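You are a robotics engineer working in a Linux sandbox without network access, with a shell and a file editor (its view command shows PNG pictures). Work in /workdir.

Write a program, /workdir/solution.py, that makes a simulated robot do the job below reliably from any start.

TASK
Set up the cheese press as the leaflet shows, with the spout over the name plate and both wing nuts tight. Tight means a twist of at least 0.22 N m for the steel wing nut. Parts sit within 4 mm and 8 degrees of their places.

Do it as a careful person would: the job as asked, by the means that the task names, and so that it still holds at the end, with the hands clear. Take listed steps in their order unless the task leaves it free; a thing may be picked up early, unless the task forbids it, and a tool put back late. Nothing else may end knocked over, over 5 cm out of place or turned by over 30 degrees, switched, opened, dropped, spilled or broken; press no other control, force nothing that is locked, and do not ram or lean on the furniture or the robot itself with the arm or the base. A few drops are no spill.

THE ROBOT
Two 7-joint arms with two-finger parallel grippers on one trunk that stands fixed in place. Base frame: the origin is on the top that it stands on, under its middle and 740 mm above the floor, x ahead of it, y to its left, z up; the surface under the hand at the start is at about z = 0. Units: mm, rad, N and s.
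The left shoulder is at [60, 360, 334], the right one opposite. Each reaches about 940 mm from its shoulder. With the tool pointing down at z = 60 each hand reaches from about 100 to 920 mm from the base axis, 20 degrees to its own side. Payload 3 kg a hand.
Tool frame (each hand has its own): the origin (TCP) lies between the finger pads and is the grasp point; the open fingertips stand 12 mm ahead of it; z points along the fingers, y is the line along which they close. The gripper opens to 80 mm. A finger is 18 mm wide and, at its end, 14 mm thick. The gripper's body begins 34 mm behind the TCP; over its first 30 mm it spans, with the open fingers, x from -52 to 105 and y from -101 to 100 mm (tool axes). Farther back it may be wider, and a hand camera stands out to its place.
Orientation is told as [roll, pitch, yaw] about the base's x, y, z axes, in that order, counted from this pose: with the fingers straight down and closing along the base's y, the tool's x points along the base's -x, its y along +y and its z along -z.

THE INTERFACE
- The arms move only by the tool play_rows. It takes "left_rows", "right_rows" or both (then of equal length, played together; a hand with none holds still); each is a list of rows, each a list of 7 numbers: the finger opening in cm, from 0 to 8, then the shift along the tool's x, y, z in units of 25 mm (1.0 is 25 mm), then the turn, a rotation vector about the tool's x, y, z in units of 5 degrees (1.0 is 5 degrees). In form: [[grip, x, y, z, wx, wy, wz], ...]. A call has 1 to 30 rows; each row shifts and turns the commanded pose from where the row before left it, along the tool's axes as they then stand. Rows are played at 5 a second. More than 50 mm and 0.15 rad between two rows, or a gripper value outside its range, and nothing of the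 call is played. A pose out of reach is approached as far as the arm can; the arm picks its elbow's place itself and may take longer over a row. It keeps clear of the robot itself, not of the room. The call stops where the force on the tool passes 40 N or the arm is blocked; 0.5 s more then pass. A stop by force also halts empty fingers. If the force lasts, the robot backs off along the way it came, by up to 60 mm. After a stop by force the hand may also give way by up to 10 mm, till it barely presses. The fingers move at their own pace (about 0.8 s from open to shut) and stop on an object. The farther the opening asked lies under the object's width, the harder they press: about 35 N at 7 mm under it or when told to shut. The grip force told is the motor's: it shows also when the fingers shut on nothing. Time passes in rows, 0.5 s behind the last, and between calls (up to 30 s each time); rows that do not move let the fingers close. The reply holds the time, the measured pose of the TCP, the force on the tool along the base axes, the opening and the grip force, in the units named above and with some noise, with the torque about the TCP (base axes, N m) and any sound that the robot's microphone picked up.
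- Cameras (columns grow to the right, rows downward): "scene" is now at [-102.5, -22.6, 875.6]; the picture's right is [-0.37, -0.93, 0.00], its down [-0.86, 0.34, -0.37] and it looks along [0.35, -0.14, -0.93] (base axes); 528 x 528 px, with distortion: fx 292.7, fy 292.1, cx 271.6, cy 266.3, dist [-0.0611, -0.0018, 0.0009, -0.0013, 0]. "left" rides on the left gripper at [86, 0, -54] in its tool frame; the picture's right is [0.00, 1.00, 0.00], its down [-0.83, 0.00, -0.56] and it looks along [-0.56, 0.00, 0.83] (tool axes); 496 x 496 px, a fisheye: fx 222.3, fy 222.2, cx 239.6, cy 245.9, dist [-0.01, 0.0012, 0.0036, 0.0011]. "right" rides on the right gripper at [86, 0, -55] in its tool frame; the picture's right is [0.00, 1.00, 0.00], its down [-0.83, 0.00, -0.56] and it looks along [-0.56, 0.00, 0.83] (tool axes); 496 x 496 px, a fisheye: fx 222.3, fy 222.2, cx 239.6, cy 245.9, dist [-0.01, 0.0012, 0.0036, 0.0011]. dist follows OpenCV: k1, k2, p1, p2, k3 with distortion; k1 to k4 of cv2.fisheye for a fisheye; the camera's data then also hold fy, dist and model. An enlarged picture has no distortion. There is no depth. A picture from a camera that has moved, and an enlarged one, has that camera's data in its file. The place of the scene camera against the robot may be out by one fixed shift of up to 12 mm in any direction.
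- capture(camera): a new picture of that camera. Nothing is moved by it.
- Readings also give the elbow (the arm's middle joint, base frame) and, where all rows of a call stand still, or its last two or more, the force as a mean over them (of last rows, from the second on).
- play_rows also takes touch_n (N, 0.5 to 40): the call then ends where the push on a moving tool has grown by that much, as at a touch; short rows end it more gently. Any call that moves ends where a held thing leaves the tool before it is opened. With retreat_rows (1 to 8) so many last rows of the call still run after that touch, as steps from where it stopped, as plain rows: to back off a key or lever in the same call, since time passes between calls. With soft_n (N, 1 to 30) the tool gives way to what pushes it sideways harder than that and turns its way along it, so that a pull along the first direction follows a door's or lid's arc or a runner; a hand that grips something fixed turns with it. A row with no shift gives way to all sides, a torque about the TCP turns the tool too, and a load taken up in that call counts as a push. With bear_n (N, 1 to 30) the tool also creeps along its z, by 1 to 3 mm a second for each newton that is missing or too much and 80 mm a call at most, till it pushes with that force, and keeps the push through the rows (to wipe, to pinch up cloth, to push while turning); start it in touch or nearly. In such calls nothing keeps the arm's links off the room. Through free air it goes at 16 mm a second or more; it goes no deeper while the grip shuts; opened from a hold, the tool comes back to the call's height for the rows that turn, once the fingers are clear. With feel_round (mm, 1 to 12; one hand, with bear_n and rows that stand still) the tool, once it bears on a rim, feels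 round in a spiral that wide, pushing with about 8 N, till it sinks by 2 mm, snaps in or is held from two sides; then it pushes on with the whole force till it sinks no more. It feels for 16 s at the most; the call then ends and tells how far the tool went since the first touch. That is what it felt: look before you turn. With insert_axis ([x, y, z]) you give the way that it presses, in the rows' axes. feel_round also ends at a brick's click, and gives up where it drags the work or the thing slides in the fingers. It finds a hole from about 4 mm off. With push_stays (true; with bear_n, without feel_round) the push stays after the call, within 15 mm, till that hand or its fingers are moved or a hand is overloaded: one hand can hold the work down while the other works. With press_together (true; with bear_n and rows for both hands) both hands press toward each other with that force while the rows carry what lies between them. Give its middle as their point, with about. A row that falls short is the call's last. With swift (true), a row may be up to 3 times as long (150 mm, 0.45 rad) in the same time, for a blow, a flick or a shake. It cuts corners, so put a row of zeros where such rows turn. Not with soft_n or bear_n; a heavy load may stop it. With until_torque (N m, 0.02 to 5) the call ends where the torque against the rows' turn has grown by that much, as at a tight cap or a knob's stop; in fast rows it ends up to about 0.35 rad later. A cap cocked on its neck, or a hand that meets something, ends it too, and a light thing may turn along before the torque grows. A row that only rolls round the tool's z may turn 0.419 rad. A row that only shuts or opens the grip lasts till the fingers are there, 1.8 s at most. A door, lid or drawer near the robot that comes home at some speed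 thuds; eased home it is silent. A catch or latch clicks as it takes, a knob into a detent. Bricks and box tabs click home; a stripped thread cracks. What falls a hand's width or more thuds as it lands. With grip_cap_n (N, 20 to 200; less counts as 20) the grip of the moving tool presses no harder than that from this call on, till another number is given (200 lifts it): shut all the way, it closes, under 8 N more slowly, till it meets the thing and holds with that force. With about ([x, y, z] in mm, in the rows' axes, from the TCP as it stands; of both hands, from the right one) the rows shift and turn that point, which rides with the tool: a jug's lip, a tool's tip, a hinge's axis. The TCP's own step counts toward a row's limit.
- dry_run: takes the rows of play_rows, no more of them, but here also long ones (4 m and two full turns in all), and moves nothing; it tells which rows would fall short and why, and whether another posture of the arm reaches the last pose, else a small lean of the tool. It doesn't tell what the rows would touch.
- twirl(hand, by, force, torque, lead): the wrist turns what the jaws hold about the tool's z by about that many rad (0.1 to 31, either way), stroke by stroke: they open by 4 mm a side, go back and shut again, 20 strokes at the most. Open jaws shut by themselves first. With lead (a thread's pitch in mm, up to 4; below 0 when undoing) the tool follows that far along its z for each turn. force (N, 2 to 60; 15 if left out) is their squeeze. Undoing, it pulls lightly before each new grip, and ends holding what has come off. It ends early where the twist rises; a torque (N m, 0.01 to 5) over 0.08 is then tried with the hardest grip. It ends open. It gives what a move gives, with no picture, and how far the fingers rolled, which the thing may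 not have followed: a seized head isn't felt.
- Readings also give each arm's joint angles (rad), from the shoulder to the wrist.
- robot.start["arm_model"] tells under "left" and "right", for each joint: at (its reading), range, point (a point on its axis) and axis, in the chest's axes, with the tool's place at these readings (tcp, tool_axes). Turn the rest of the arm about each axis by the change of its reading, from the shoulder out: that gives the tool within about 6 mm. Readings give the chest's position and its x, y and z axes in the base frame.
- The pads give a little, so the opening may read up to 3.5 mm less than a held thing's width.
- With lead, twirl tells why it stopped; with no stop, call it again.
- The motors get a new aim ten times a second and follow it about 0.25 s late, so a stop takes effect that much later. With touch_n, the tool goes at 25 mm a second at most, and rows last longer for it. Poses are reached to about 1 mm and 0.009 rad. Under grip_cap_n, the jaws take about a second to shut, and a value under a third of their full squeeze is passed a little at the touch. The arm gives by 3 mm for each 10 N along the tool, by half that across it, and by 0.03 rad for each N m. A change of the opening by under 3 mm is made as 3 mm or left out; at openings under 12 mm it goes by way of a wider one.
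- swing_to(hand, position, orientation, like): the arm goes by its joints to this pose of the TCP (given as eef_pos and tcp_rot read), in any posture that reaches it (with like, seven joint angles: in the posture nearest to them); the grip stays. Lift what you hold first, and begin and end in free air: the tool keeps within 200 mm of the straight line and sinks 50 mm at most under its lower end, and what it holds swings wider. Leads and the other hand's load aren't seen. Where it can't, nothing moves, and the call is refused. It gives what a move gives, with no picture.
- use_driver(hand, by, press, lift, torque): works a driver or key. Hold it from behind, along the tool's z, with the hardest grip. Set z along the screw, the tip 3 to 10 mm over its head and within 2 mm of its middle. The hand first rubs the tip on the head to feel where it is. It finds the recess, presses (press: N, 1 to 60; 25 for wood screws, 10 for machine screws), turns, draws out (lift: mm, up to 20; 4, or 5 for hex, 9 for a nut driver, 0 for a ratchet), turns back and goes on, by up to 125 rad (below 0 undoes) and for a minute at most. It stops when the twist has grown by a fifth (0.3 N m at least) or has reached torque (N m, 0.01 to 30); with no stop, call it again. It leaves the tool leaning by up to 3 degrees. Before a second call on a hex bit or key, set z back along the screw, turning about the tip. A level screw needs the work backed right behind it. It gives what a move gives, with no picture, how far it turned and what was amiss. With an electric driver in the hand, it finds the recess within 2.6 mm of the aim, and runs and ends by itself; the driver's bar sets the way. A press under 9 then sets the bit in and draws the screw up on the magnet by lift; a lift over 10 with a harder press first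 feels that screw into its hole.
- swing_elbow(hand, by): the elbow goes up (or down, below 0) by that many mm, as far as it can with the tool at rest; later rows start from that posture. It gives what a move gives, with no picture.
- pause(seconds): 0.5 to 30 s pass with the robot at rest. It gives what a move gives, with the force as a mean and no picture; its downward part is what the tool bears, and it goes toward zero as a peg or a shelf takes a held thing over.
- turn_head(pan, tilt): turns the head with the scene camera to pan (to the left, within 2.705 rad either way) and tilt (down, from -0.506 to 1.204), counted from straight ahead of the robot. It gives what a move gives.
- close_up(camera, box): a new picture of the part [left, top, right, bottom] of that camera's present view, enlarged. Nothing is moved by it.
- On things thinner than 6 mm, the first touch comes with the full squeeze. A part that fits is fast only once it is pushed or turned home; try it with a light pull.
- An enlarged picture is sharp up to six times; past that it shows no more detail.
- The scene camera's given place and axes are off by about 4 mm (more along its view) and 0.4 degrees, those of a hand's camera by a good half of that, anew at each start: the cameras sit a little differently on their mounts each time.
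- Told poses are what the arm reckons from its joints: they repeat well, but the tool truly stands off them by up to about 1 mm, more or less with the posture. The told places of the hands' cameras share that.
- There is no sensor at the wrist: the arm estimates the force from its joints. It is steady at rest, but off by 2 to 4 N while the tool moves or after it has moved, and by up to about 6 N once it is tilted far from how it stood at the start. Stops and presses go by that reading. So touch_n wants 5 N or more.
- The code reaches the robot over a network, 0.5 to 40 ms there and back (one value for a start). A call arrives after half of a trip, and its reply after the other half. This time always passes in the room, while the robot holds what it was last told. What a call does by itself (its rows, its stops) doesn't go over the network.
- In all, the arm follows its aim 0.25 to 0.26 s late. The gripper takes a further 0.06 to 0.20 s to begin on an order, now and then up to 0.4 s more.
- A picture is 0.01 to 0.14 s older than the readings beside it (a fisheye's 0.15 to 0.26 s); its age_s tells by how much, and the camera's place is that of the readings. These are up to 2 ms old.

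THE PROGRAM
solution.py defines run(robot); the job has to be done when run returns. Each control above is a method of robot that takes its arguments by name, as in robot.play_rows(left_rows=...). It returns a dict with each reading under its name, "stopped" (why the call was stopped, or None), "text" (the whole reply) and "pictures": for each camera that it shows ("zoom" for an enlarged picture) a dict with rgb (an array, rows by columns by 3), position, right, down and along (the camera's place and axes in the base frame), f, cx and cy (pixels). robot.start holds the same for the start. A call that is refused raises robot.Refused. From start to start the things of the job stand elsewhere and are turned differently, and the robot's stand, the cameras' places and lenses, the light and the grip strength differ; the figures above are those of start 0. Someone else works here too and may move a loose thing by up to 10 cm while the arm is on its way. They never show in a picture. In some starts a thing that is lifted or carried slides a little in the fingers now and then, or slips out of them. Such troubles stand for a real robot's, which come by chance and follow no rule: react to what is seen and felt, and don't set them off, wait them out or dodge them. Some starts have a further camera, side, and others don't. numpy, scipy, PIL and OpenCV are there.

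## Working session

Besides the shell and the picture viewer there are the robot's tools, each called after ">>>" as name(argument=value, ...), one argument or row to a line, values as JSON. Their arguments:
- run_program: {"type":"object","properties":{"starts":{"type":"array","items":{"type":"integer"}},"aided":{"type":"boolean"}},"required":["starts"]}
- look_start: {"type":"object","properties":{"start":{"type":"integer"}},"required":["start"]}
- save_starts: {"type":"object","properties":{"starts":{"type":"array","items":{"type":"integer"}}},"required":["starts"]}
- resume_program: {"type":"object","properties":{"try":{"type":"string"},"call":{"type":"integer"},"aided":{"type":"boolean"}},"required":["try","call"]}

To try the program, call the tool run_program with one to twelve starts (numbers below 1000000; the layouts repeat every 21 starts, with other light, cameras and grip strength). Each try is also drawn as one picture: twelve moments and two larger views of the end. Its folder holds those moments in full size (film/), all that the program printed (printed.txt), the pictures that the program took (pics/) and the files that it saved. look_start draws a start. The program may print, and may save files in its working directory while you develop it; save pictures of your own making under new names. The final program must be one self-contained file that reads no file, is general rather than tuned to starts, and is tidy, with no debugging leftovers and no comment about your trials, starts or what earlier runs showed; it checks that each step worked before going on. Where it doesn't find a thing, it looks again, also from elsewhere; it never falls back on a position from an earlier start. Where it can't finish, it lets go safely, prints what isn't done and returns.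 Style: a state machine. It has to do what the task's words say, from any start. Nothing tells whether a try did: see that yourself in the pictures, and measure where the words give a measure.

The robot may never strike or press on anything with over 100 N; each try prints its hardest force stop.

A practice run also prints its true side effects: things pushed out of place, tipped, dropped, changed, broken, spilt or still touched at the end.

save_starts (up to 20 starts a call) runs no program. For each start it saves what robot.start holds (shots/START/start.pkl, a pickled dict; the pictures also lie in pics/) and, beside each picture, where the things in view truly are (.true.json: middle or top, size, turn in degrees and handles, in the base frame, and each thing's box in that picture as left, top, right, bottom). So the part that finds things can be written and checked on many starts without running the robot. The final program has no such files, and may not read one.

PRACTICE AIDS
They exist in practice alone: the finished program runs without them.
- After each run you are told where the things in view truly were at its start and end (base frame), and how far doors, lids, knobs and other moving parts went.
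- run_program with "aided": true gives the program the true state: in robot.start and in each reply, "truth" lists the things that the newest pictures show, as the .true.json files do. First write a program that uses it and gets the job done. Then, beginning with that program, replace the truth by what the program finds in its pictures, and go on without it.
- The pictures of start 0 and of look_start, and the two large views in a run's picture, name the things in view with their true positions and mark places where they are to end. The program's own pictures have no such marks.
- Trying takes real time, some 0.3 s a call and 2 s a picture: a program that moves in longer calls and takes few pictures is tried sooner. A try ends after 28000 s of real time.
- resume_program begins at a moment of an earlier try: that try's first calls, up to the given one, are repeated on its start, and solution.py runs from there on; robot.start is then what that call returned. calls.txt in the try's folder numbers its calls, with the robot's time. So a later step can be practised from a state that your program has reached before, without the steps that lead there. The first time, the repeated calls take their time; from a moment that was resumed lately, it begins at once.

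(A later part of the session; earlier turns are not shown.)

```bash
cd /workdir; cat src/f_see.py src/g_kind.py
```

```text
# ---------------------------------------------------------------------------------------------
# Pictures, and fitting shapes to them
# ---------------------------------------------------------------------------------------------
def tones(rgb):
    """Brightness, redness and yellowness as logarithms, so that exposure and cast only shift them."""
    red, green, blue = cv2.split(np.log(rgb.astype(np.float32) + 6))
    return cv2.merge([(red + 2 * green + blue) / 4, red - green, (red + green) / 2 - blue])


class View:
    """A picture's tones with its camera, and what is known to stand in the way."""

    def __init__(self, tone, camera, focal, centre, bend=None, cover=NOTHING):
        self.tone, self.camera, self.cover = tone, camera, cover
        self.focal, self.centre, self.bend = np.array(focal, float), np.array(centre, float), bend
        self.cache = {}

    @classmethod
    def of(cls, picture, shift=NONE, cover=NOTHING):
        axes = np.column_stack([picture[name] for name in ("right", "down", "along")])
        camera = Pose(picture["position"] + shift, Rotation.from_matrix(axes).as_matrix())
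        return cls(tones(picture["rgb"]), camera, (picture["f"], picture.get("fy", picture["f"])),
                   (picture["cx"], picture["cy"]), picture.get("dist"), cover)

    def behind(self, shape):
        """The same picture, with the shape in the way too."""
        return View(self.tone, self.camera, self.focal, self.centre, self.bend, self.cover + shape)

    def smeared(self, points, span):
        """The same picture, averaged over the span as that shows at the most central of the points."""
        pixels, ends = self.project(points)[0], self.project(points + span)[0]
        way = (ends - pixels)[np.linalg.norm(pixels - len(self.tone) / 2, axis=1).argmin()]
        shifted = [cv2.warpAffine(self.tone, np.column_stack([np.eye(2), way * part]), self.tone.shape[1::-1],
                                  borderMode=cv2.BORDER_REPLICATE) for part in np.linspace(-0.45, 0.45, 10)]
        return View(np.mean(shifted, 0), self.camera, self.focal, self.centre, self.bend, self.cover)

    def project(self, points):
        """Pixels of the points, and which of them lie in the picture."""
        local = (points - self.camera.p) @ self.camera.R
        if self.bend is None:
            plane, inside = local[..., :2] / np.maximum(local[..., 2:], 1), local[..., 2] > 1
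        else:
            off = np.linalg.norm(local[..., :2], axis=-1, keepdims=True) + 1e-9
            angle = np.arctan2(off, local[..., 2:])
            plane = local[..., :2] / off * angle * np.polyval([*self.bend[::-1], 1], angle ** 2)
            inside = angle[..., 0] < FISHEYE_ANGLE
        pixels = plane * self.focal + self.centre
        return pixels, inside & (pixels > 1).all(-1) & (pixels < np.array(self.tone.shape[1::-1]) - 2).all(-1)

    def place(self, pixels, z):
        """Where the rays of a picture without distortion meet the height z."""
        plane = (np.asarray(pixels, float) - self.centre) / self.focal
        rays = np.concatenate([plane, np.ones_like(plane[..., :1])], -1) @ self.camera.R.T
        return self.camera.p + rays * (z - self.camera.p[2]) / rays[..., 2:]

    def grain(self, points, directions):
        """Millimetres per pixel at the points, along the directions."""
        return 0.1 / (np.linalg.norm(self.project(points + 0.1 * directions)[0] - self.project(points)[0], axis=-1) + 1e-9)

    def blurred(self, blur):
        if ("tone", blur) not in self.cache:
            self.cache["tone", blur] = cv2.GaussianBlur(self.tone * EDGE_TONES, (0, 0), blur)
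        return self.cache["tone", blur]

    def grain_field(self, blur):
        """The direction of the edges as vectors of the doubled angle, near 1 long on a clear edge."""
        if ("field", blur) not in self.cache:
            dx, dy = (cv2.Sobel(self.blurred(blur), -1, *order, scale=blur / 8) for order in ((1, 0), (0, 1)))
            xx, yy, xy = (dx * dx).sum(2), (dy * dy).sum(2), (dx * dy).sum(2)
            field = cv2.merge([xx - yy, 2 * xy]) / (xx + yy + FAINT_EDGE ** 2)[..., None]
            self.cache["field", blur] = cv2.GaussianBlur(field, (0, 0), blur * 0.7)
        return self.cache["field", blur]

    def outline(self, shape, cover=NOTHING):
        outline = shape.outline(self.camera.p, self.cover + cover)
        inside = self.project(outline[0])[1]
        return [column[inside] for column in outline]


FISHEYE_ANGLE = 1.05
EDGE_TONES = np.array([1.0, 2.0, 1.2], np.float32)
FAINT_EDGE = 0.03
SEEN, SURE = 0.5, 0.68
BLURS = np.array([0.8, 1.3, 2.0, 3.0, 4.5, 7.0])


def sample(image, pixels):
    """The image at rows of pixels."""
    return cv2.remap(image, pixels.astype(np.float32), None, cv2.INTER_LINEAR, borderMode=cv2.BORDER_REPLICATE)


def blur_for(pixels):
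    return float(BLURS[np.abs(np.log(BLURS / pixels)).argmin()])


def edge_offsets(view, points, tangents, across, reach):
    """For each edge sample, how far across it the picture's edge lies (mm), and how clear that is."""
    grain = view.grain(points, across)
    reach = np.maximum(reach, 2.5 * grain)
    blur = blur_for(np.median(reach / grain) / 7)
    steps = np.linspace(-1, 1, 25)
    ends = [view.project(points + way * reach[:, None] * across)[0] for way in (-1, 0, 1)]
    along = unit(view.project(points + 0.1 * tangents)[0] - ends[1] + 1e-9) * blur * 1.5
    pixels = ends[1][:, None] + (ends[2] - ends[0])[:, None] / 2 * steps[:, None]
    profile = sum(sample(view.blurred(blur), pixels + way * along[:, None]) for way in (-1, 0, 1)) / 3
    slope = np.linalg.norm(np.gradient(profile, axis=1), axis=2) * (12 * blur * grain / reach)[:, None]
    left, middle, right = slope[:, :-2], slope[:, 1:-1], slope[:, 2:]
    clear = middle ** 2 / (middle ** 2 + FAINT_EDGE ** 2) * ((middle > left) & (middle >= right))
    rows, best = np.arange(len(points)), (clear * middle ** 0.3 * np.exp(-1.5 * steps[1:-1] ** 2)).argmax(1)
    left, middle, right = left[rows, best], middle[rows, best], right[rows, best]
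    between = np.clip((right - left) / (2 * (2 * middle - left - right) + 1e-9), -0.5, 0.5)
    return (steps[best + 1] + between / 12) * reach, clear[rows, best], grain


@dataclass
class Fit:
    pose: Pose
    match: float
    count: float


ON_TABLE = np.array([20.0, 20, 0, 0, 0, 0.3])
ROUND_ON_TABLE = np.array([20.0, 20, 0, 0, 0, 0])


def refine(shape, pose, views, freedom, reach, axes=np.eye(3), cover=NOTHING):
    """Moves the shape onto the pictures' edges. The freedom gives the spread of its shifts and turns in the axes."""
    middle = shape.edges[:, :3].mean(0)
    total, match, count = np.zeros(6), 0.0, 0.0
    for span in (*np.geomspace(reach, min(reach, 0.9), 5), 0.9):
        centre, placed, rows = pose.apply(middle), shape.at(pose), []
        for view in views:
            points, tangents, across, weight, _ = view.outline(placed, cover)
            if len(points) > 3:
                offset, clear, grain = edge_offsets(view, points, tangents, across, span)
                levers = np.hstack([across @ axes, np.cross(points - centre, across) @ axes]) * freedom
                rows.append(np.column_stack([levers, offset, weight, clear, np.maximum(grain * 0.8, span / 4 + 0.1)]))
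        if not rows:
            return Fit(pose, 0.0, 0.0)
        rows = np.vstack(rows)
        levers, (offset, weight, clear, noise) = rows[:, :6], rows[:, 6:].T
        step = np.zeros(6)
        for width in (4.0, 2.5, 1.5, 1.5):
            trust = weight * clear / (1 + ((offset - levers @ step) / (width * noise)) ** 2) ** 2 / (3 * noise) ** 2
            step = np.linalg.solve(levers.T * trust @ levers + np.eye(6), levers.T * trust @ offset - total)
        total += step
        rot = turn(axes @ (step * freedom)[3:], 1.0)
        pose = Pose(centre + axes @ (step * freedom)[:3] + rot @ (pose.p - centre), rot @ pose.R)
        count = weight.sum()
        match = (weight * clear * np.exp(-((offset - levers @ step) / (2 * noise)) ** 2)).sum() / count
    return Fit(pose, match, count)


def scan(shape, guesses, views, reach, cover=NOTHING, keep=3):
    """Slides each guess over the level ground within the reach; gives the poses that meet the most edges."""
    found = []
    grains = [float(view.grain(guesses[0].p, view.camera.R[:, 0])) for view in views]
    pitch = max(reach / 9, 1.5 * min(grains))
    line_of = np.arange(-np.ceil(reach / pitch), np.ceil(reach / pitch) + 1) * pitch
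    shifts = np.array([(x, y, 0) for x in line_of for y in line_of if np.hypot(x, y) <= reach + pitch])
    for guess in guesses:
        score, total = np.zeros(len(shifts)), 0.0
        for view, grain in zip(views, grains):
            points, tangents, _, weight, _ = view.outline(shape.at(guess), cover)
            if len(points) < 8:
                continue
            pixels = view.project(points)[0]
            along, east, north = ((view.project(points + way * 0.1)[0] - pixels) * 10
                                  for way in (tangents, *np.eye(3)[:2]))
            angle = 2 * np.arctan2(along[:, 0], -along[:, 1])
            moved = pixels + shifts[:, :1, None] * east + shifts[:, 1:2, None] * north
            field = sample(view.grain_field(blur_for(0.6 * pitch / grain)), moved)
            score += np.einsum("gnk,kn->g", field, weight * [np.cos(angle), np.sin(angle)])
            total += weight.sum()
        for _ in range(2 if total else 0):
            best = score.argmax()
            found.append((score[best] / (total + 5), guess.shifted(shifts[best])))
            score[np.linalg.norm(shifts - shifts[best], axis=1) < 3 * pitch] = -np.inf
    return [pose for _, pose in sorted(found, key=lambda entry: -entry[0])[:keep]], pitch


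def plan_view(views, x_range, y_range):
    """Blends pictures from one place into one that looks straight down, a millimetre of the table a pixel."""
    eye = views[0].camera.p
    x, y = np.meshgrid(np.arange(*x_range, dtype=np.float32), np.arange(*y_range, dtype=np.float32)[::-1])
    ground = np.stack([x, y, np.zeros_like(x)], -1)
    total, weights = np.zeros(ground.shape, np.float32), np.zeros(x.shape, np.float32)
    for view in views:
        pixels, inside = view.project(ground)
        tone = sample(view.tone, pixels)
        shared = inside & (weights > 0)
        if shared.any():
            tone += np.median(total[shared][::17] / weights[shared][::17, None] - tone[shared][::17], axis=0)
        border = np.minimum(pixels, np.array(view.tone.shape[1::-1]) - pixels).min(-1)
        weight = inside * (np.clip(border / 30, 0, 1) * (view.focal[0] / 300) ** 3 if view.bend is None else 0.01)
        total += tone * weight[..., None]
        weights += weight
    camera = Pose(eye, np.diag([1.0, -1.0, -1.0]))
    return View(total / (weights[..., None] + 1e-9), camera, (eye[2], eye[2]), (eye[0] - x[0, 0], y[0, 0] - eye[1]),
                cover=views[0].cover)
# ---------------------------------------------------------------------------------------------
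# The things of the job
# ---------------------------------------------------------------------------------------------
# Colours as tones against the table's, with their spread.
WOOD = ((0.58, -0.15, -0.09), (0.25, 0.06, 0.10))
METAL = ((0.40, -0.30, -0.46), (0.45, 0.08, 0.10))
WHITE = ((0.75, -0.29, -0.40), (0.45, 0.09, 0.16))
GREEN = ((0.00, -0.80, -0.36), (0.80, 0.25, 0.25))
REDWOOD = ((-0.14, 0.07, 0.00), (0.14, 0.04, 0.08))
BARE = ((0.00, 0.00, 0.00), (0.30, 0.07, 0.11))
ANY_BARE = ((-0.05, 0.00, 0.00), (0.25, 0.06, 0.08))

ON_SIDE = Pose(NONE, turn((1, 0, 0), np.pi / 2))
HALF_TURN = flat(0, 0, 0, np.pi)


@dataclass
class Rest:
    """A way to lie on the table. The period is the turn after which it looks the same; 0 if it always does."""
    pose: Pose
    period: float


@dataclass(eq=False)
class Grasp:
    """The tool's pose in the thing's frame, and how much less liked it is than the best."""
    pose: Pose
    cost: float
    seats: bool = True


@dataclass(eq=False)
class Kind:
    """Spins are the poses under which it stays the same; width is the gap of the jaws on it.

    It may be tipped by tilt while it is carried, and counts as seen if a fit matches by least_match.
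    """
    name: str
    shape: Shape
    colour: tuple
    rests: list
    spins: list = None
    grasps: list = None
    opening: float = 0.0
    width: tuple = None
    balls: np.ndarray = None
    tilt: float = 1.5
    least_match: float = SEEN

    @property
    def middle(self):
        return (self.shape.corners.min(0) + self.shape.corners.max(0)) / 2

    @property
    def is_round(self):
        return not self.rests[0].period

    @property
    def size(self):
        return float(np.linalg.norm(self.shape.corners - self.middle, axis=1).max())

    def load(self, grip, gap=None):
        """The load of a hand that holds it, with the thing at the pose grip in the tool frame."""
        return Load(gap or self.width[1], np.column_stack([grip.apply(self.balls[:, :3]), self.balls[:, 3]]), self.tilt)


def resting(shape, rot, period):
    corners = shape.corners @ rot.T
    return Rest(Pose(-at_height((corners.min(0) + corners.max(0)) / 2, corners[:, 2].min()), rot), period)


def twice(shape):
    return shape + shape.at(HALF_TURN)


def yaws(count):
    return [flat(0, 0, 0, 2 * np.pi * k / count) for k in range(count)]


def balls(radius, *centres):
    return np.array([(*centre, radius) for centre in np.vstack(centres)])


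def pinches(point, yaw, leans, by_tips=0, cost=0.0):
    """Grasps round the point. A low thing is taken by the tips' lower corner, as it lies (1) or as it stands (-1)."""
    grasps = []
    for lean in leans:
        rot, slant = tool_down(yaw, lean), np.sin(2 * lean)
        on_pad = np.array([4 * slant * by_tips, 0, 5 + 2 * abs(slant)]) if by_tips else NONE
        grasps.append(Grasp(Pose(point - rot @ on_pad, rot), cost + min(abs(lean), 0.8) * (3.0 if lean > 0 else 4.0)))
    return grasps


def spare(grasps, rest=ORIGIN):
    """Grasps, given for the thing in that rest, that only serve to bring it out of a cramped place."""
    return [Grasp(rest.inverse() @ grasp.pose, grasp.cost + 1, False) for grasp in grasps]


def leaflet_shape():
    to_card = Pose(NONE, np.array([[0, 0, 1], [1, 0, 0], [0, 1, 0]], float))
    return slab([(-96.5, 0), (96.5, 0), (66, 265)], -209, 209, 12).at(to_card)


ROD = drum(ROD_R, BOARD_TOP, ROD_TOP, 8, 1).at(flat(ROD_X, 0))
BOARD = box((-BOARD_HALF[0], BOARD_HALF[0]), (-BOARD_HALF[1], BOARD_HALF[1]), (0, BOARD_TOP), 6, 2.2)
WING_OUTLINE = [(7.3, 11.5), (8.3, 3), (15.2, 4.7), (20.8, 12.5), (20.8, 20.4), (15.7, 22.9), (11.4, 20.4)]
TRAY_SHAPE = (drum(TRAY_R, 0, TRAY_TOP, 5, 0.6, TRAY_R - 3.3, TRAY_FLOOR) + marks(ring(50, 9.5, 6))
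              + drum(4.7, TRAY_R, SPOUT_END, 2).at(ON_SIDE.shifted(UP * 10.5)))
HOOP_SHAPE = drum(HOOP_R, 0, HOOP_TOP, 5, 0, HOOP_R - HOOP_WALL, CURD_TOP)
FOLLOWER_SHAPE = drum(DISC_R, 0, DISC_TOP, 4, 0.5) + drum(KNOB_R, DISC_TOP, KNOB_TOP, 3, 3)
PUSHER_SHAPE = drum(PUSHER_R, 0, PUSHER_TOP, 2.5, 1) + marks(ring(KNOB_R + 1, 0, 2, -1, -1))
BEAM_SHAPE = (box((-BEAM_HALF[0], BEAM_HALF[0]), (-BEAM_HALF[1], BEAM_HALF[1]), (0, BEAM_TOP), 4)
              + twice(marks(ring(BEAM_HOLE_R, BEAM_TOP, 1.5, -1), ring(BEAM_HOLE_R, 0, 1.5, -1, -1)).at(flat(ROD_X, 0))))
SPRING_SHAPE = drum(SPRING_R, 0, SPRING_TOP, 1.5, 0, SPRING_BORE_R, -5) + marks(ring(SPRING_BORE_R, 0, 1.5, -1, -1))
NUT_SHAPE = drum(BOSS_R, 0, BOSS_TOP, 2, 1) + twice(slab(WING_OUTLINE, -1, 1, 2.1).at(ON_SIDE))
ROD_END = drum(ROD_R - 0.1, ROD_TOP - 17, ROD_TOP, 1.2, 1)
ROD_END.edges = ROD_END.edges[ROD_END.edges[:, 8] >= 0]
ON_WINGS = resting(NUT_SHAPE, turn((1, 0, 0), 0.5) @ ON_SIDE.R, 2 * np.pi)
LEANS = (0.0, 0.3, -0.3, 0.55, -0.55, 0.8, -0.8, 1.0, -1.0, 1.25, -1.25, 1.57, -1.57)

LEAFLET = Kind("leaflet", leaflet_shape(), WHITE, [Rest(ORIGIN, 2 * np.pi)])
BASE = Kind("base", BOARD + twice(ROD), WOOD, [Rest(ORIGIN, np.pi)])
TRAY = Kind("drip tray", TRAY_SHAPE, METAL, [Rest(ORIGIN, 2 * np.pi)], [ORIGIN],
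            [grasp for angle in np.radians(np.arange(-60, 241, 15)) for side in (np.pi / 2, -np.pi / 2)
             for grasp in pinches(yawed(angle) @ (TRAY_R - 1, 0, 22), angle + side, LEANS[:5])],
            16, (1.5, 7), balls(18, circle(50, 10, 8), [(0, -80, 10)]), 0.35)
HOOP = Kind("curd hoop", HOOP_SHAPE, WHITE, [Rest(ORIGIN, 0), resting(HOOP_SHAPE, ON_SIDE.R, 2 * np.pi)], yaws(24),
            [grasp for yaw in (0, np.pi) for grasp in pinches((0, HOOP_R - 1.5, 70), yaw, LEANS[:9])],
            16, (1.5, 7), balls(19, circle(29, 15, 6), circle(29, 55, 6)), 0.35)
FOLLOWER = Kind("follower", FOLLOWER_SHAPE, WOOD, [Rest(ORIGIN, 0)], yaws(24),
                pinches((0, 0, 30), 0, LEANS[:5]) + spare(pinches((0, 0, 30), 0, LEANS[5:8])), 45, (20, 26), balls(14, circle(30, 10, 6)), 0.9)
PUSHER = Kind("pusher", PUSHER_SHAPE, REDWOOD, [Rest(ORIGIN, 0), resting(PUSHER_SHAPE, ON_SIDE.R, 2 * np.pi)],
              yaws(24), pinches((0, 0, 41), 0, LEANS), 66, (37, 44), balls(25, [(0, 0, 18)]), 0.9)
BEAM = Kind("beam", BEAM_SHAPE, WOOD, [Rest(ORIGIN, np.pi), resting(BEAM_SHAPE, ON_SIDE.R, np.pi)], yaws(2),
            [grasp for x in (0, -45, 45) for grasp in pinches((x, 0, 17), 0, LEANS[:5], cost=abs(x) / 18)]
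            + spare(grasp for x in (-80, -40, 0, 40, 80) for grasp in pinches((x, 0, 17), 0, LEANS[:7], cost=abs(x) / 30)),
            58, (31, 37), balls(19, [(x, 0, 11) for x in range(-96, 97, 24)]), 0.6, SURE)
SPRING = Kind("spring", SPRING_SHAPE, GREEN, [Rest(ORIGIN, 0), resting(SPRING_SHAPE, ON_SIDE.R, np.pi)],
              [spin @ end for spin in yaws(24) for end in (ORIGIN, Pose(UP * SPRING_TOP, TOOL_DOWN))],
              pinches((0, 0, 23), 0, LEANS, 1), 34, (14, 20), balls(11, [(0, 0, 9)]))
NUT = Kind("wing nut", NUT_SHAPE, METAL,
           [resting(NUT_SHAPE, turn((0, 1, 0), roll) @ ON_SIDE.R, 2 * np.pi) for roll in (0, 0.37, -0.37)]
           + [Rest(ORIGIN, np.pi), ON_WINGS], yaws(2),
           pinches((0, 0, WING_GRIP), np.pi / 2, LEANS, 1)
           + spare((grasp for yaw in np.radians([0, -18, 18, 90, 76, 104])
                    for grasp in pinches((0, -WING_GRIP if np.sin(yaw) > 0.5 else -9, 0), yaw, LEANS[:7], -1, 1)), ON_SIDE)
           + spare((grasp for yaw in (np.pi / 2, -np.pi / 2) for grasp in pinches(
               at_height(ON_WINGS.pose.apply(UP * WING_GRIP), 8), yaw, LEANS[:5], -1, 3)), ON_WINGS.pose),
           56, (11, 44), balls(10, [(0, 0, 7)]))


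@dataclass(eq=False)
class Thing:
    kind: Kind
    pose: Pose
    match: float = 1.0
    on_press: bool = False

    @property
    def shape(self):
        return self.kind.shape.at(self.pose)

    @property
    def middle(self):
        return self.pose.apply(self.kind.middle)

    @property
    def roll(self):
        """How far a lying wing nut has rolled onto one wing."""
        lying = self.kind is NUT and abs(self.pose.R[2, 1]) > 0.5
        return np.arctan(self.pose.R[2, 0] / self.pose.R[2, 1]) if lying else 0.0

    @property
    def level_pose(self):
        return self.pose @ flat(0, 0, 0, -self.roll)

    @property
    def solids(self):
        return [prism_round(hull, hull[:, 2].min(), hull[:, 2].max(), 2) for hull in self.shape.hulls]
```

```bash
cd /workdir; cat src/h_find.py src/i_room.py
```

```text
# ---------------------------------------------------------------------------------------------
# Finding the things on the table
# ---------------------------------------------------------------------------------------------
TABLE_X, TABLE_LENGTH, WALL_GAP = (-80.0, 775.0), 1395.0, 56.0
CELL = 3
ROBOT_SHAPE = drum(62, 0, 140, 99) + drum(40, 0, 450, 99) + together(
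    (box((-95, 85), (-100, 100), (0, 40), 99) + drum(78, 0, 140, 99).at(flat(50, 0))
     + drum(68, 0, 450, 99).at(flat(60, 0))).at(flat(0, y)) for y in (-360, 360))


def likeness(tone, colour):
    mean, spread = np.array(colour, np.float32)
    return np.exp(-0.5 * (((tone - mean) / spread) ** 2).sum(-1))


def paint(image, pixels, value):
    cv2.fillConvexPoly(image, cv2.convexHull(np.clip(pixels, -9999, 9999).round().astype(np.int32)), value)


def disc(radius):
    return cv2.getStructuringElement(cv2.MORPH_ELLIPSE, (2 * int(radius) + 1,) * 2)


def on_table(points, table, margin):
    """Which points lie on the table, whose left edge is at y = table."""
    x, y = points[..., 0], points[..., 1]
    return (x > TABLE_X[0] + margin) & (x < TABLE_X[1] - margin) & (y > table - TABLE_LENGTH + margin) & (y < table - margin)


class Chart:
    """A plan view with its tones against the table's, and the part of it that is not yet accounted for."""

    def __init__(self, view):
        self.view = view
        tone = cv2.resize(view.tone, None, fx=1 / CELL, fy=1 / CELL, interpolation=cv2.INTER_AREA)
        cells = np.stack(np.meshgrid(np.arange(tone.shape[1]), np.arange(tone.shape[0])), -1)
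        self.ground = view.place(cells * CELL + (CELL - 1) / 2, 0)
        x, y = self.ground[..., 0], self.ground[..., 1]
        table = np.median(tone[(x > 130) & (x < 520) & (np.abs(y) < 450)], axis=0)
        for _ in range(2):
            bare = (likeness(tone - table, BARE) ** 2 + 1e-3)[..., None] * np.ones(3, np.float32)
            table = cv2.GaussianBlur(tone * bare, (0, 0), 45 / CELL) / cv2.GaussianBlur(bare, (0, 0), 45 / CELL)
            table = np.median(table[(x > 130) & (x < 520) & (np.abs(y) < 450)], axis=0) * 0.2 + table * 0.8
        self.plain, self.tone = tone, tone - table
        self.open = np.ones(x.shape, np.uint8)
        self.account_for(view.cover + ROBOT_SHAPE)

    def cells(self, points):
        return (self.view.project(points)[0] - (CELL - 1) / 2) / CELL

    def silhouette(self, shape):
        inside = np.zeros_like(self.open)
        for hull in shape.hulls:
            paint(inside, self.cells(hull), 1)
        return inside

    def account_for(self, shape, margin=0):
        self.open &= 1 - cv2.dilate(self.silhouette(shape), disc(margin / CELL))

    def left_edge(self):
        """The y of the table's edge along the wall."""
        x, y = self.ground[0, :, 0], self.ground[3:-3, 0, 1]
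        rows = np.median(self.plain[:, (x > 130) & (x < 700), 1:], axis=1)
        step = np.linalg.norm(rows[6:] - rows[:-6], axis=1) + np.linalg.norm(rows[4:-2] - rows[2:-4], axis=1)
        return y[(step * (y > 420)).argmax()]

    def clutter(self, table, width):
        """Solids round the unknown things of that width or more, which are then accounted for."""
        strange = (likeness(self.tone, ANY_BARE) < 0.25) & (self.ground[..., 0] > 140) & on_table(self.ground, table, 6)
        strange = cv2.morphologyEx(strange * self.open, cv2.MORPH_OPEN, disc(1))
        strange = cv2.morphologyEx(cv2.morphologyEx(strange, cv2.MORPH_CLOSE, disc(3)), cv2.MORPH_OPEN, disc(2))
        count, labels = cv2.connectedComponents(strange)
        solids = []
        for patch in (labels == label for label in range(1, count)):
            inner = 2 * CELL * cv2.distanceTransform(patch.astype(np.uint8), cv2.DIST_L2, 3).max()
            if inner >= width:
                points = self.ground[patch]
                paint(self.open, self.cells(np.vstack([points + shift for shift in circle(10, 0, 8)])), 0)
                if points[:, 1].mean() * self.view.camera.p[1] > 0:
                    solids.append(prism_round(points, 0, min(175, 3.5 * inner), 12))
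        return solids

    def guesses(self, kind, rest, table, keep):
        """Poses at which the kind's colour fills its outline and ends there."""
        like = likeness(self.tone, kind.colour) * self.open
        hulls = [rest.pose.apply(hull) for hull in kind.shape.hulls[:1 if kind is BASE else None]]
        if kind is LEAFLET:
            hulls = box((-210, 210), (-96.5, -72), (0, 24), 99).hulls
        height = np.vstack(hulls)[:, 2].max() * 0.75
        scale = self.view.camera.p[2] / (self.view.camera.p[2] - height) / CELL
        size = int(np.linalg.norm(np.vstack(hulls)[:, :2], axis=1).max() * scale) + 7
        angles = np.arange(0, max(rest.period, 0.01), np.pi / 18 if size > 40 else np.pi / 9)
        if kind is LEAFLET:
            angles = np.radians(np.arange(-120, -59, 3))
        scores = []
        for yaw in angles:
            inside = np.zeros((2 * size + 1,) * 2, np.uint8)
            for hull in hulls:
                paint(inside, (hull @ yawed(yaw).T)[:, :2] * (scale, -scale) + size, 1)
            around = cv2.dilate(inside, disc(6)) - cv2.dilate(inside, disc(2))
            scores.append(cv2.filter2D(like, -1, inside / inside.sum() - around / around.sum(),
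                                       borderType=cv2.BORDER_CONSTANT))
        score, yaw = np.max(scores, 0), angles[np.argmax(scores, 0)]
        places = self.view.camera.p + (self.ground - self.view.camera.p) / (scale * CELL)
        score *= on_table(places, table, 22)
        found = []
        while len(found) < keep and score.max() > 0.12:
            peak = np.unravel_index(score.argmax(), score.shape)
            found.append((score[peak], flat(*places[peak][:2], 0, yaw[peak])))
            cv2.circle(score, (int(peak[1]), int(peak[0])), min(size - 2, 14), 0, -1)
        return found

    def colour_share(self, thing):
        """How well the open part of the thing's outline is filled with its colour, and how much of it is open."""
        inside = self.silhouette(thing.shape)
        shown = (inside & self.open) > 0
        return likeness(self.tone[shown], thing.kind.colour).sum() / (shown.sum() + 1), shown.sum() / (inside.sum() + 1)


def locate(shape, guesses, views, reach, freedom, cover=NOTHING):
    """The best fit of the shape near the guesses."""
    starts, pitch = [], 0.0
    for group in [[view] for view in views] + [views] * (len(views) > 1):
        more, step = scan(shape, guesses, group, reach, cover)
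        starts, pitch = starts + more, max(pitch, step)
    fits = [refine(shape, start, views, freedom, 1.5 * pitch, cover=cover) for start in starts]
    return max(fits, key=lambda fit: fit.match * fit.count / (fit.count + 10), default=Fit(guesses[0], 0.0, 0.0))


def turns_of(kind, rest, spot):
    """Poses that a rough guess of a resting thing may stand for."""
    if kind is TRAY:
        angles = np.arange(0, 2 * np.pi, 0.08)
    elif not rest.period:
        angles = [0.0]
    elif kind in (LEAFLET, BASE, BEAM):
        angles = np.arange(-3, 4) * 0.035
    else:
        angles = np.add.outer(np.arange(0, rest.period, np.pi), np.arange(-2, 3) * 0.17).ravel()
    return [spot @ flat(0, 0, 0, yaw) @ rest.pose for yaw in angles]


def find(kind, charts, table, known, rests):
    """All that looks like the kind in the charts, best first."""
    cover, found = together(thing.shape for thing in known), []
    for rest in rests:
        guesses = sorted(((*guess, chart) for chart in charts for guess in chart.guesses(kind, rest, table, 8)),
                         key=lambda guess: -guess[0])
        for score, spot, chart in guesses[:12]:
            if score < 0.45 * guesses[0][0]:
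                break
            freedom = ON_TABLE if rest.period else ROUND_ON_TABLE
            fit = locate(kind.shape, turns_of(kind, rest, spot), [chart.view], 30 if kind is LEAFLET else 14, freedom, cover)
            thing = Thing(kind, fit.pose)
            share, shown = chart.colour_share(thing)
            thing.match = fit.match * min(1, share / 0.35) * min(1, shown / 0.8) * fit.count / (fit.count + 5)
            found.append(thing)
    return sorted(found, key=lambda thing: -thing.match)


def pick_out(kind, count, charts, table, known, doubted=()):
    """Up to so many things of the kind, which are then accounted for. Other rests are tried if the first is poor."""
    def worth(thing):
        return thing.match * 0.7 ** sum(k is kind and np.linalg.norm(p - thing.middle) < 15 for k, p in doubted)

    found = []
    for rests in (kind.rests[:1], kind.rests[1:]):
        found = sorted(found + find(kind, charts, table, known, rests), key=worth, reverse=True)
        best = []
        for thing in found:
            if worth(thing) > 0.35 and all(np.linalg.norm(thing.middle - other.middle) > 17 for other in best):
                best.append(thing)
        if len(best) >= count and worth(best[count - 1]) > 0.7:
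            break
    for thing in best[:count]:
        for chart in charts:
            chart.account_for(thing.shape, 6)
    return best[:count]


# ---------------------------------------------------------------------------------------------
# The hand cameras
# ---------------------------------------------------------------------------------------------
CAMERA = np.array([86.0, 0.0, -54.0])
# The borders of one finger's black pad in the tool frame, with the jaws wide open.
PAD_LINES = np.array([[(7.5, 50.1, -3.95), (8.0, 49.75, 8.1)], [(5.8, 48.95, -4.9), (-8.7, 48.95, -4.9)],
                      [(7.45, 43, 10.6), (7.45, 48, 10.6)], [(-9.95, 42, -4.85), (-9.95, 48, -4.85)]])
PADS = marks(*(line(a * (1, side, 1), b * (1, side, 1), NONE, NONE, 0.6) for a, b in PAD_LINES for side in (1, -1)))


class Eye:
    """A hand's camera, with the shift that corrects its told place."""

    def __init__(self, hand):
        self.hand, self.shift = hand, NONE

    def view(self, picture):
        return View.of(picture, self.hand.pose.R @ self.shift, gripper_shape(self.hand.gap).at(self.hand.pose))

    def wide(self):
        self.hand.link.call("pause", seconds=0.5)
        return self.view(self.hand.link.call("capture", camera=self.hand.side)["pictures"][self.hand.side])

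    def zoom(self, wide, points):
        pixels, last = wide.project(points)[0], len(wide.tone) - 1
        half = np.clip(np.ptp(pixels, axis=0).max() / 2, 25, last / 2)
        middle = np.clip((pixels.min(0) + pixels.max(0)) / 2, half, last - half)
        region = [int(value) for value in (*(middle - half), *(middle + half))]
        return self.view(self.hand.link.call("close_up", camera=self.hand.side, box=region)["pictures"]["zoom"])

    def views(self, wide, shape, margin):
        """An enlarged view of the shape if it shows small; else the wide one, and enlarged ones of its small pieces."""
        def small(hulls, size):
            grown = [np.vstack([hull + shift for shift in circle(margin, 0, 4)]) for hull in hulls]
            shown = [(points, *wide.project(points)) for points in grown]
            return [self.zoom(wide, points) for points, pixels, inside in shown
                    if inside.all() and np.ptp(pixels, axis=0).max() < size]

        return small([shape.corners], 200) or [wide, *small(shape.hulls, 80)]

    def plan_view(self):
        wide = self.wide()
        x, y = wide.camera.p[:2].round()
        outward = 1 if self.hand.side == "left" else -1
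        tiles = [self.zoom(wide, circle(325, 0, 8, x + dx, y + outward * dy)[1::2])
                 for dx in (-170, 230) for dy in (-480, -90, 300)]
        return plan_view([wide, *tiles], (-100, 900), (y - 660, y + 660))

    def calibrate(self):
        """Finds the camera's true place from where it sees the open fingers."""
        self.hand.jaws(80)
        self.shift = NONE
        view = self.zoom(self.wide(), self.hand.pose.apply([(0, -58, 0), (0, 58, 0)]))
        view.cover, tool = NOTHING, self.hand.pose
        guesses = [tool @ flat(0.83 * up - 0.56 * far, y, 0.56 * up + 0.83 * far)
                   for far in (-10, -5, 0, 5, 10) for y in (-6, -3, 0, 3, 6) for up in (-6, -3, 0, 3, 6)]
        fit = max((refine(PADS, guess, [view], np.array([4, 4, 4, 0, 0, 0.0]), 2.0, tool.R) for guess in guesses),
                  key=lambda fit: fit.match)
        if fit.match < 0.7:
            raise Trouble(f"the {self.hand.side} camera does not show the fingers")
        self.shift = -tool.inverse().apply(fit.pose.p)


# ---------------------------------------------------------------------------------------------
# What is known of the room
# ---------------------------------------------------------------------------------------------
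BACK_WALL = prism(1275, 0, 0, 2000, 0, (500, 2000))
WALL_SHELF = prism(1160, 0, 520, 2000, 0, (500, 2000))
UNSURVEYED = prism(400, 0, 0, 270, 0, (250, 2000))


class Room:
    def __init__(self):
        self.table = None
        self.leaflet = None
        self.base = None
        self.clutter = []
        self.loose = []
        self.placed = []
        self.doubted = []

    @property
    def press(self):
        return [self.base, *self.placed]

    @property
    def things(self):
        return [thing for thing in (self.leaflet, *self.press, *self.loose) if thing]

    def cover(self, *left_out):
        return together(thing.shape for thing in self.things if thing not in left_out)

    def solids(self):
        """The solids that the arms keep clear of, by the thing that they belong to."""
        solids = {thing: thing.solids for thing in (*self.loose, *self.placed)}
        rest = UNSURVEYED if self.table is None else prism(0, self.table + WALL_GAP + 1000, 0, 2000, 0, (2000, 1000))
        solids["room"] = [BACK_WALL, WALL_SHELF, rest, *self.clutter]
        if self.base:
            solids["board"], solids["rods"] = self.base.solids[:1], self.base.solids[1:]
            solids["pegs"] = [prism(*peg[:2], 0, PEG_TOP, 4) for peg in self.base.pose.apply(PEGS)]
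        if self.leaflet:
            pose = self.leaflet.pose
            solids["leaflet"] = [prism(*pose.p[:2], 0, 268, 4, (214, 96.5), pose.yaw, 0.58)]
        return solids

    def move_press(self, change):
        for thing in self.press:
            thing.pose = change @ thing.pose

    def fit_press(self, views, reach, cover=NOTHING):
        """Fits the base with all that is on it; it counts as moved only if it is seen well."""
        pose = self.base.pose
        whole = together(thing.shape for thing in self.press).at(pose.inverse())
        fit = locate(whole, [pose], views, reach, ON_TABLE, cover + self.cover(*self.press))
        if fit.match > SEEN and fit.count > 40:
            self.move_press(fit.pose @ pose.inverse())
            return True
        return False

    def greyness(self, view, side):
        """By how much the middle of a long side of the base is less yellow than its ends; nan if it is hidden."""
        def yellowness(xs):
            points = self.base.pose.apply([(x, side * (BOARD_HALF[1] + 2), z) for x in xs for z in (11, 16, 21)])
            pixels, shown = view.project(points)
            shown &= ~(view.cover + self.cover(self.base)).hides(view.camera.p, points)
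            return np.median(sample(view.tone, pixels[None, shown])[0, :, 2]) if shown.mean() > 0.3 else np.nan

        return yellowness([*range(-112, -66, 4), *range(68, 113, 4)]) - yellowness(range(-44, 45, 4))

    def refit(self, thing, views, reach):
        """Fits a thing to close views near where it was seen, in its other rests too; tells whether it is there."""
        kind, cover = thing.kind, self.cover(thing, *([self.base] if thing.on_press else []))
        spot = flat(*thing.middle[:2])

        def fit_near(guesses):
            freedom = ROUND_ON_TABLE if kind.is_round and abs(guesses[0].R[2, 2]) > 0.99 else ON_TABLE
            rough = locate(kind.shape, guesses if freedom[5] else guesses[:1], views, reach, freedom, cover)
            return refine(kind.shape, rough.pose, views, freedom, 2, cover=cover)

        fit = fit_near([spot @ flat(0, 0, 0, yaw * reach / kind.size) @ spot.inverse() @ thing.pose for yaw in (0, -0.6, 0.6)])
        for rest in kind.rests if fit.match < SURE and not thing.on_press else ():
            other = fit_near([spot @ spin @ rest.pose for spin in yaws(int(kind.size))])
            fit = other if other.match > fit.match + 0.05 else fit
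        doubts = sum(k is kind and np.linalg.norm(p - thing.middle) < 15 for k, p in self.doubted)
        if fit.match < kind.least_match * 0.9 ** doubts:
            return False
        thing.pose = fit.pose
        return True

    def survey(self, views, wanted):
        """Finds the base, the wanted kinds and what else stands on the table."""
        charts = [Chart(view) for view in views]
        if self.table is None:
            self.table = charts[0].left_edge()
        self.loose, self.clutter, known = [], [], []

        def look_for(kind, count=1):
            found = pick_out(kind, count, charts, self.table, known, self.doubted) if count else []
            known.extend(found)
            return found

        self.leaflet = next(iter(look_for(LEAFLET)), self.leaflet)
        if self.base is None:
            self.base = next(iter(look_for(BASE)), None)
        elif not self.fit_press(views, 8):
            for base in pick_out(BASE, 1, charts, self.table, known):
                turned = wrap(base.pose.yaw - self.base.pose.yaw, np.pi)
                self.move_press(flat(*base.pose.p, self.base.pose.yaw + turned) @ self.base.pose.inverse())
        if self.base:
            known.extend(thing for thing in self.press if thing not in known)
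            for chart in charts:
                chart.account_for(together(thing.shape for thing in self.press), 6)
        for kinds, width in (((TRAY, HOOP, BEAM, FOLLOWER), 62), ((SPRING, NUT, PUSHER), 18)):
            for kind in kinds:
                self.loose += look_for(kind, wanted.count(kind))
            self.clutter += [solid for chart in charts for solid in chart.clutter(self.table, width)]

    def free_spots(self, thing, count):
        """Well spread places on the table with room for the thing, each with its cost."""
        spots = np.array([(x, y, 10.0) for x in range(170, 621, 30) for y in range(-660, 661, 30)])
        solids = [solid for owner, own in self.solids().items() if owner is not thing for solid in own]
        free = prism_distance(spots, solids + ROBOT_SOLIDS) - thing.kind.size
        cost = (np.linalg.norm(spots[:, :2] - (400, 0.4 * self.base.pose.p[1]), axis=1) / 130
                + np.maximum(0, 70 - free) / 25)
        cost[(free < 15) | ~on_table(spots, self.table, thing.kind.size + 60)] = np.inf
        found = []
        while len(found) < count and np.isfinite(cost.min()):
            best = cost.argmin()
            found.append((spots[best, :2], cost[best]))
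            cost[np.linalg.norm(spots - spots[best], axis=1) < 110] = np.inf
        return found
```

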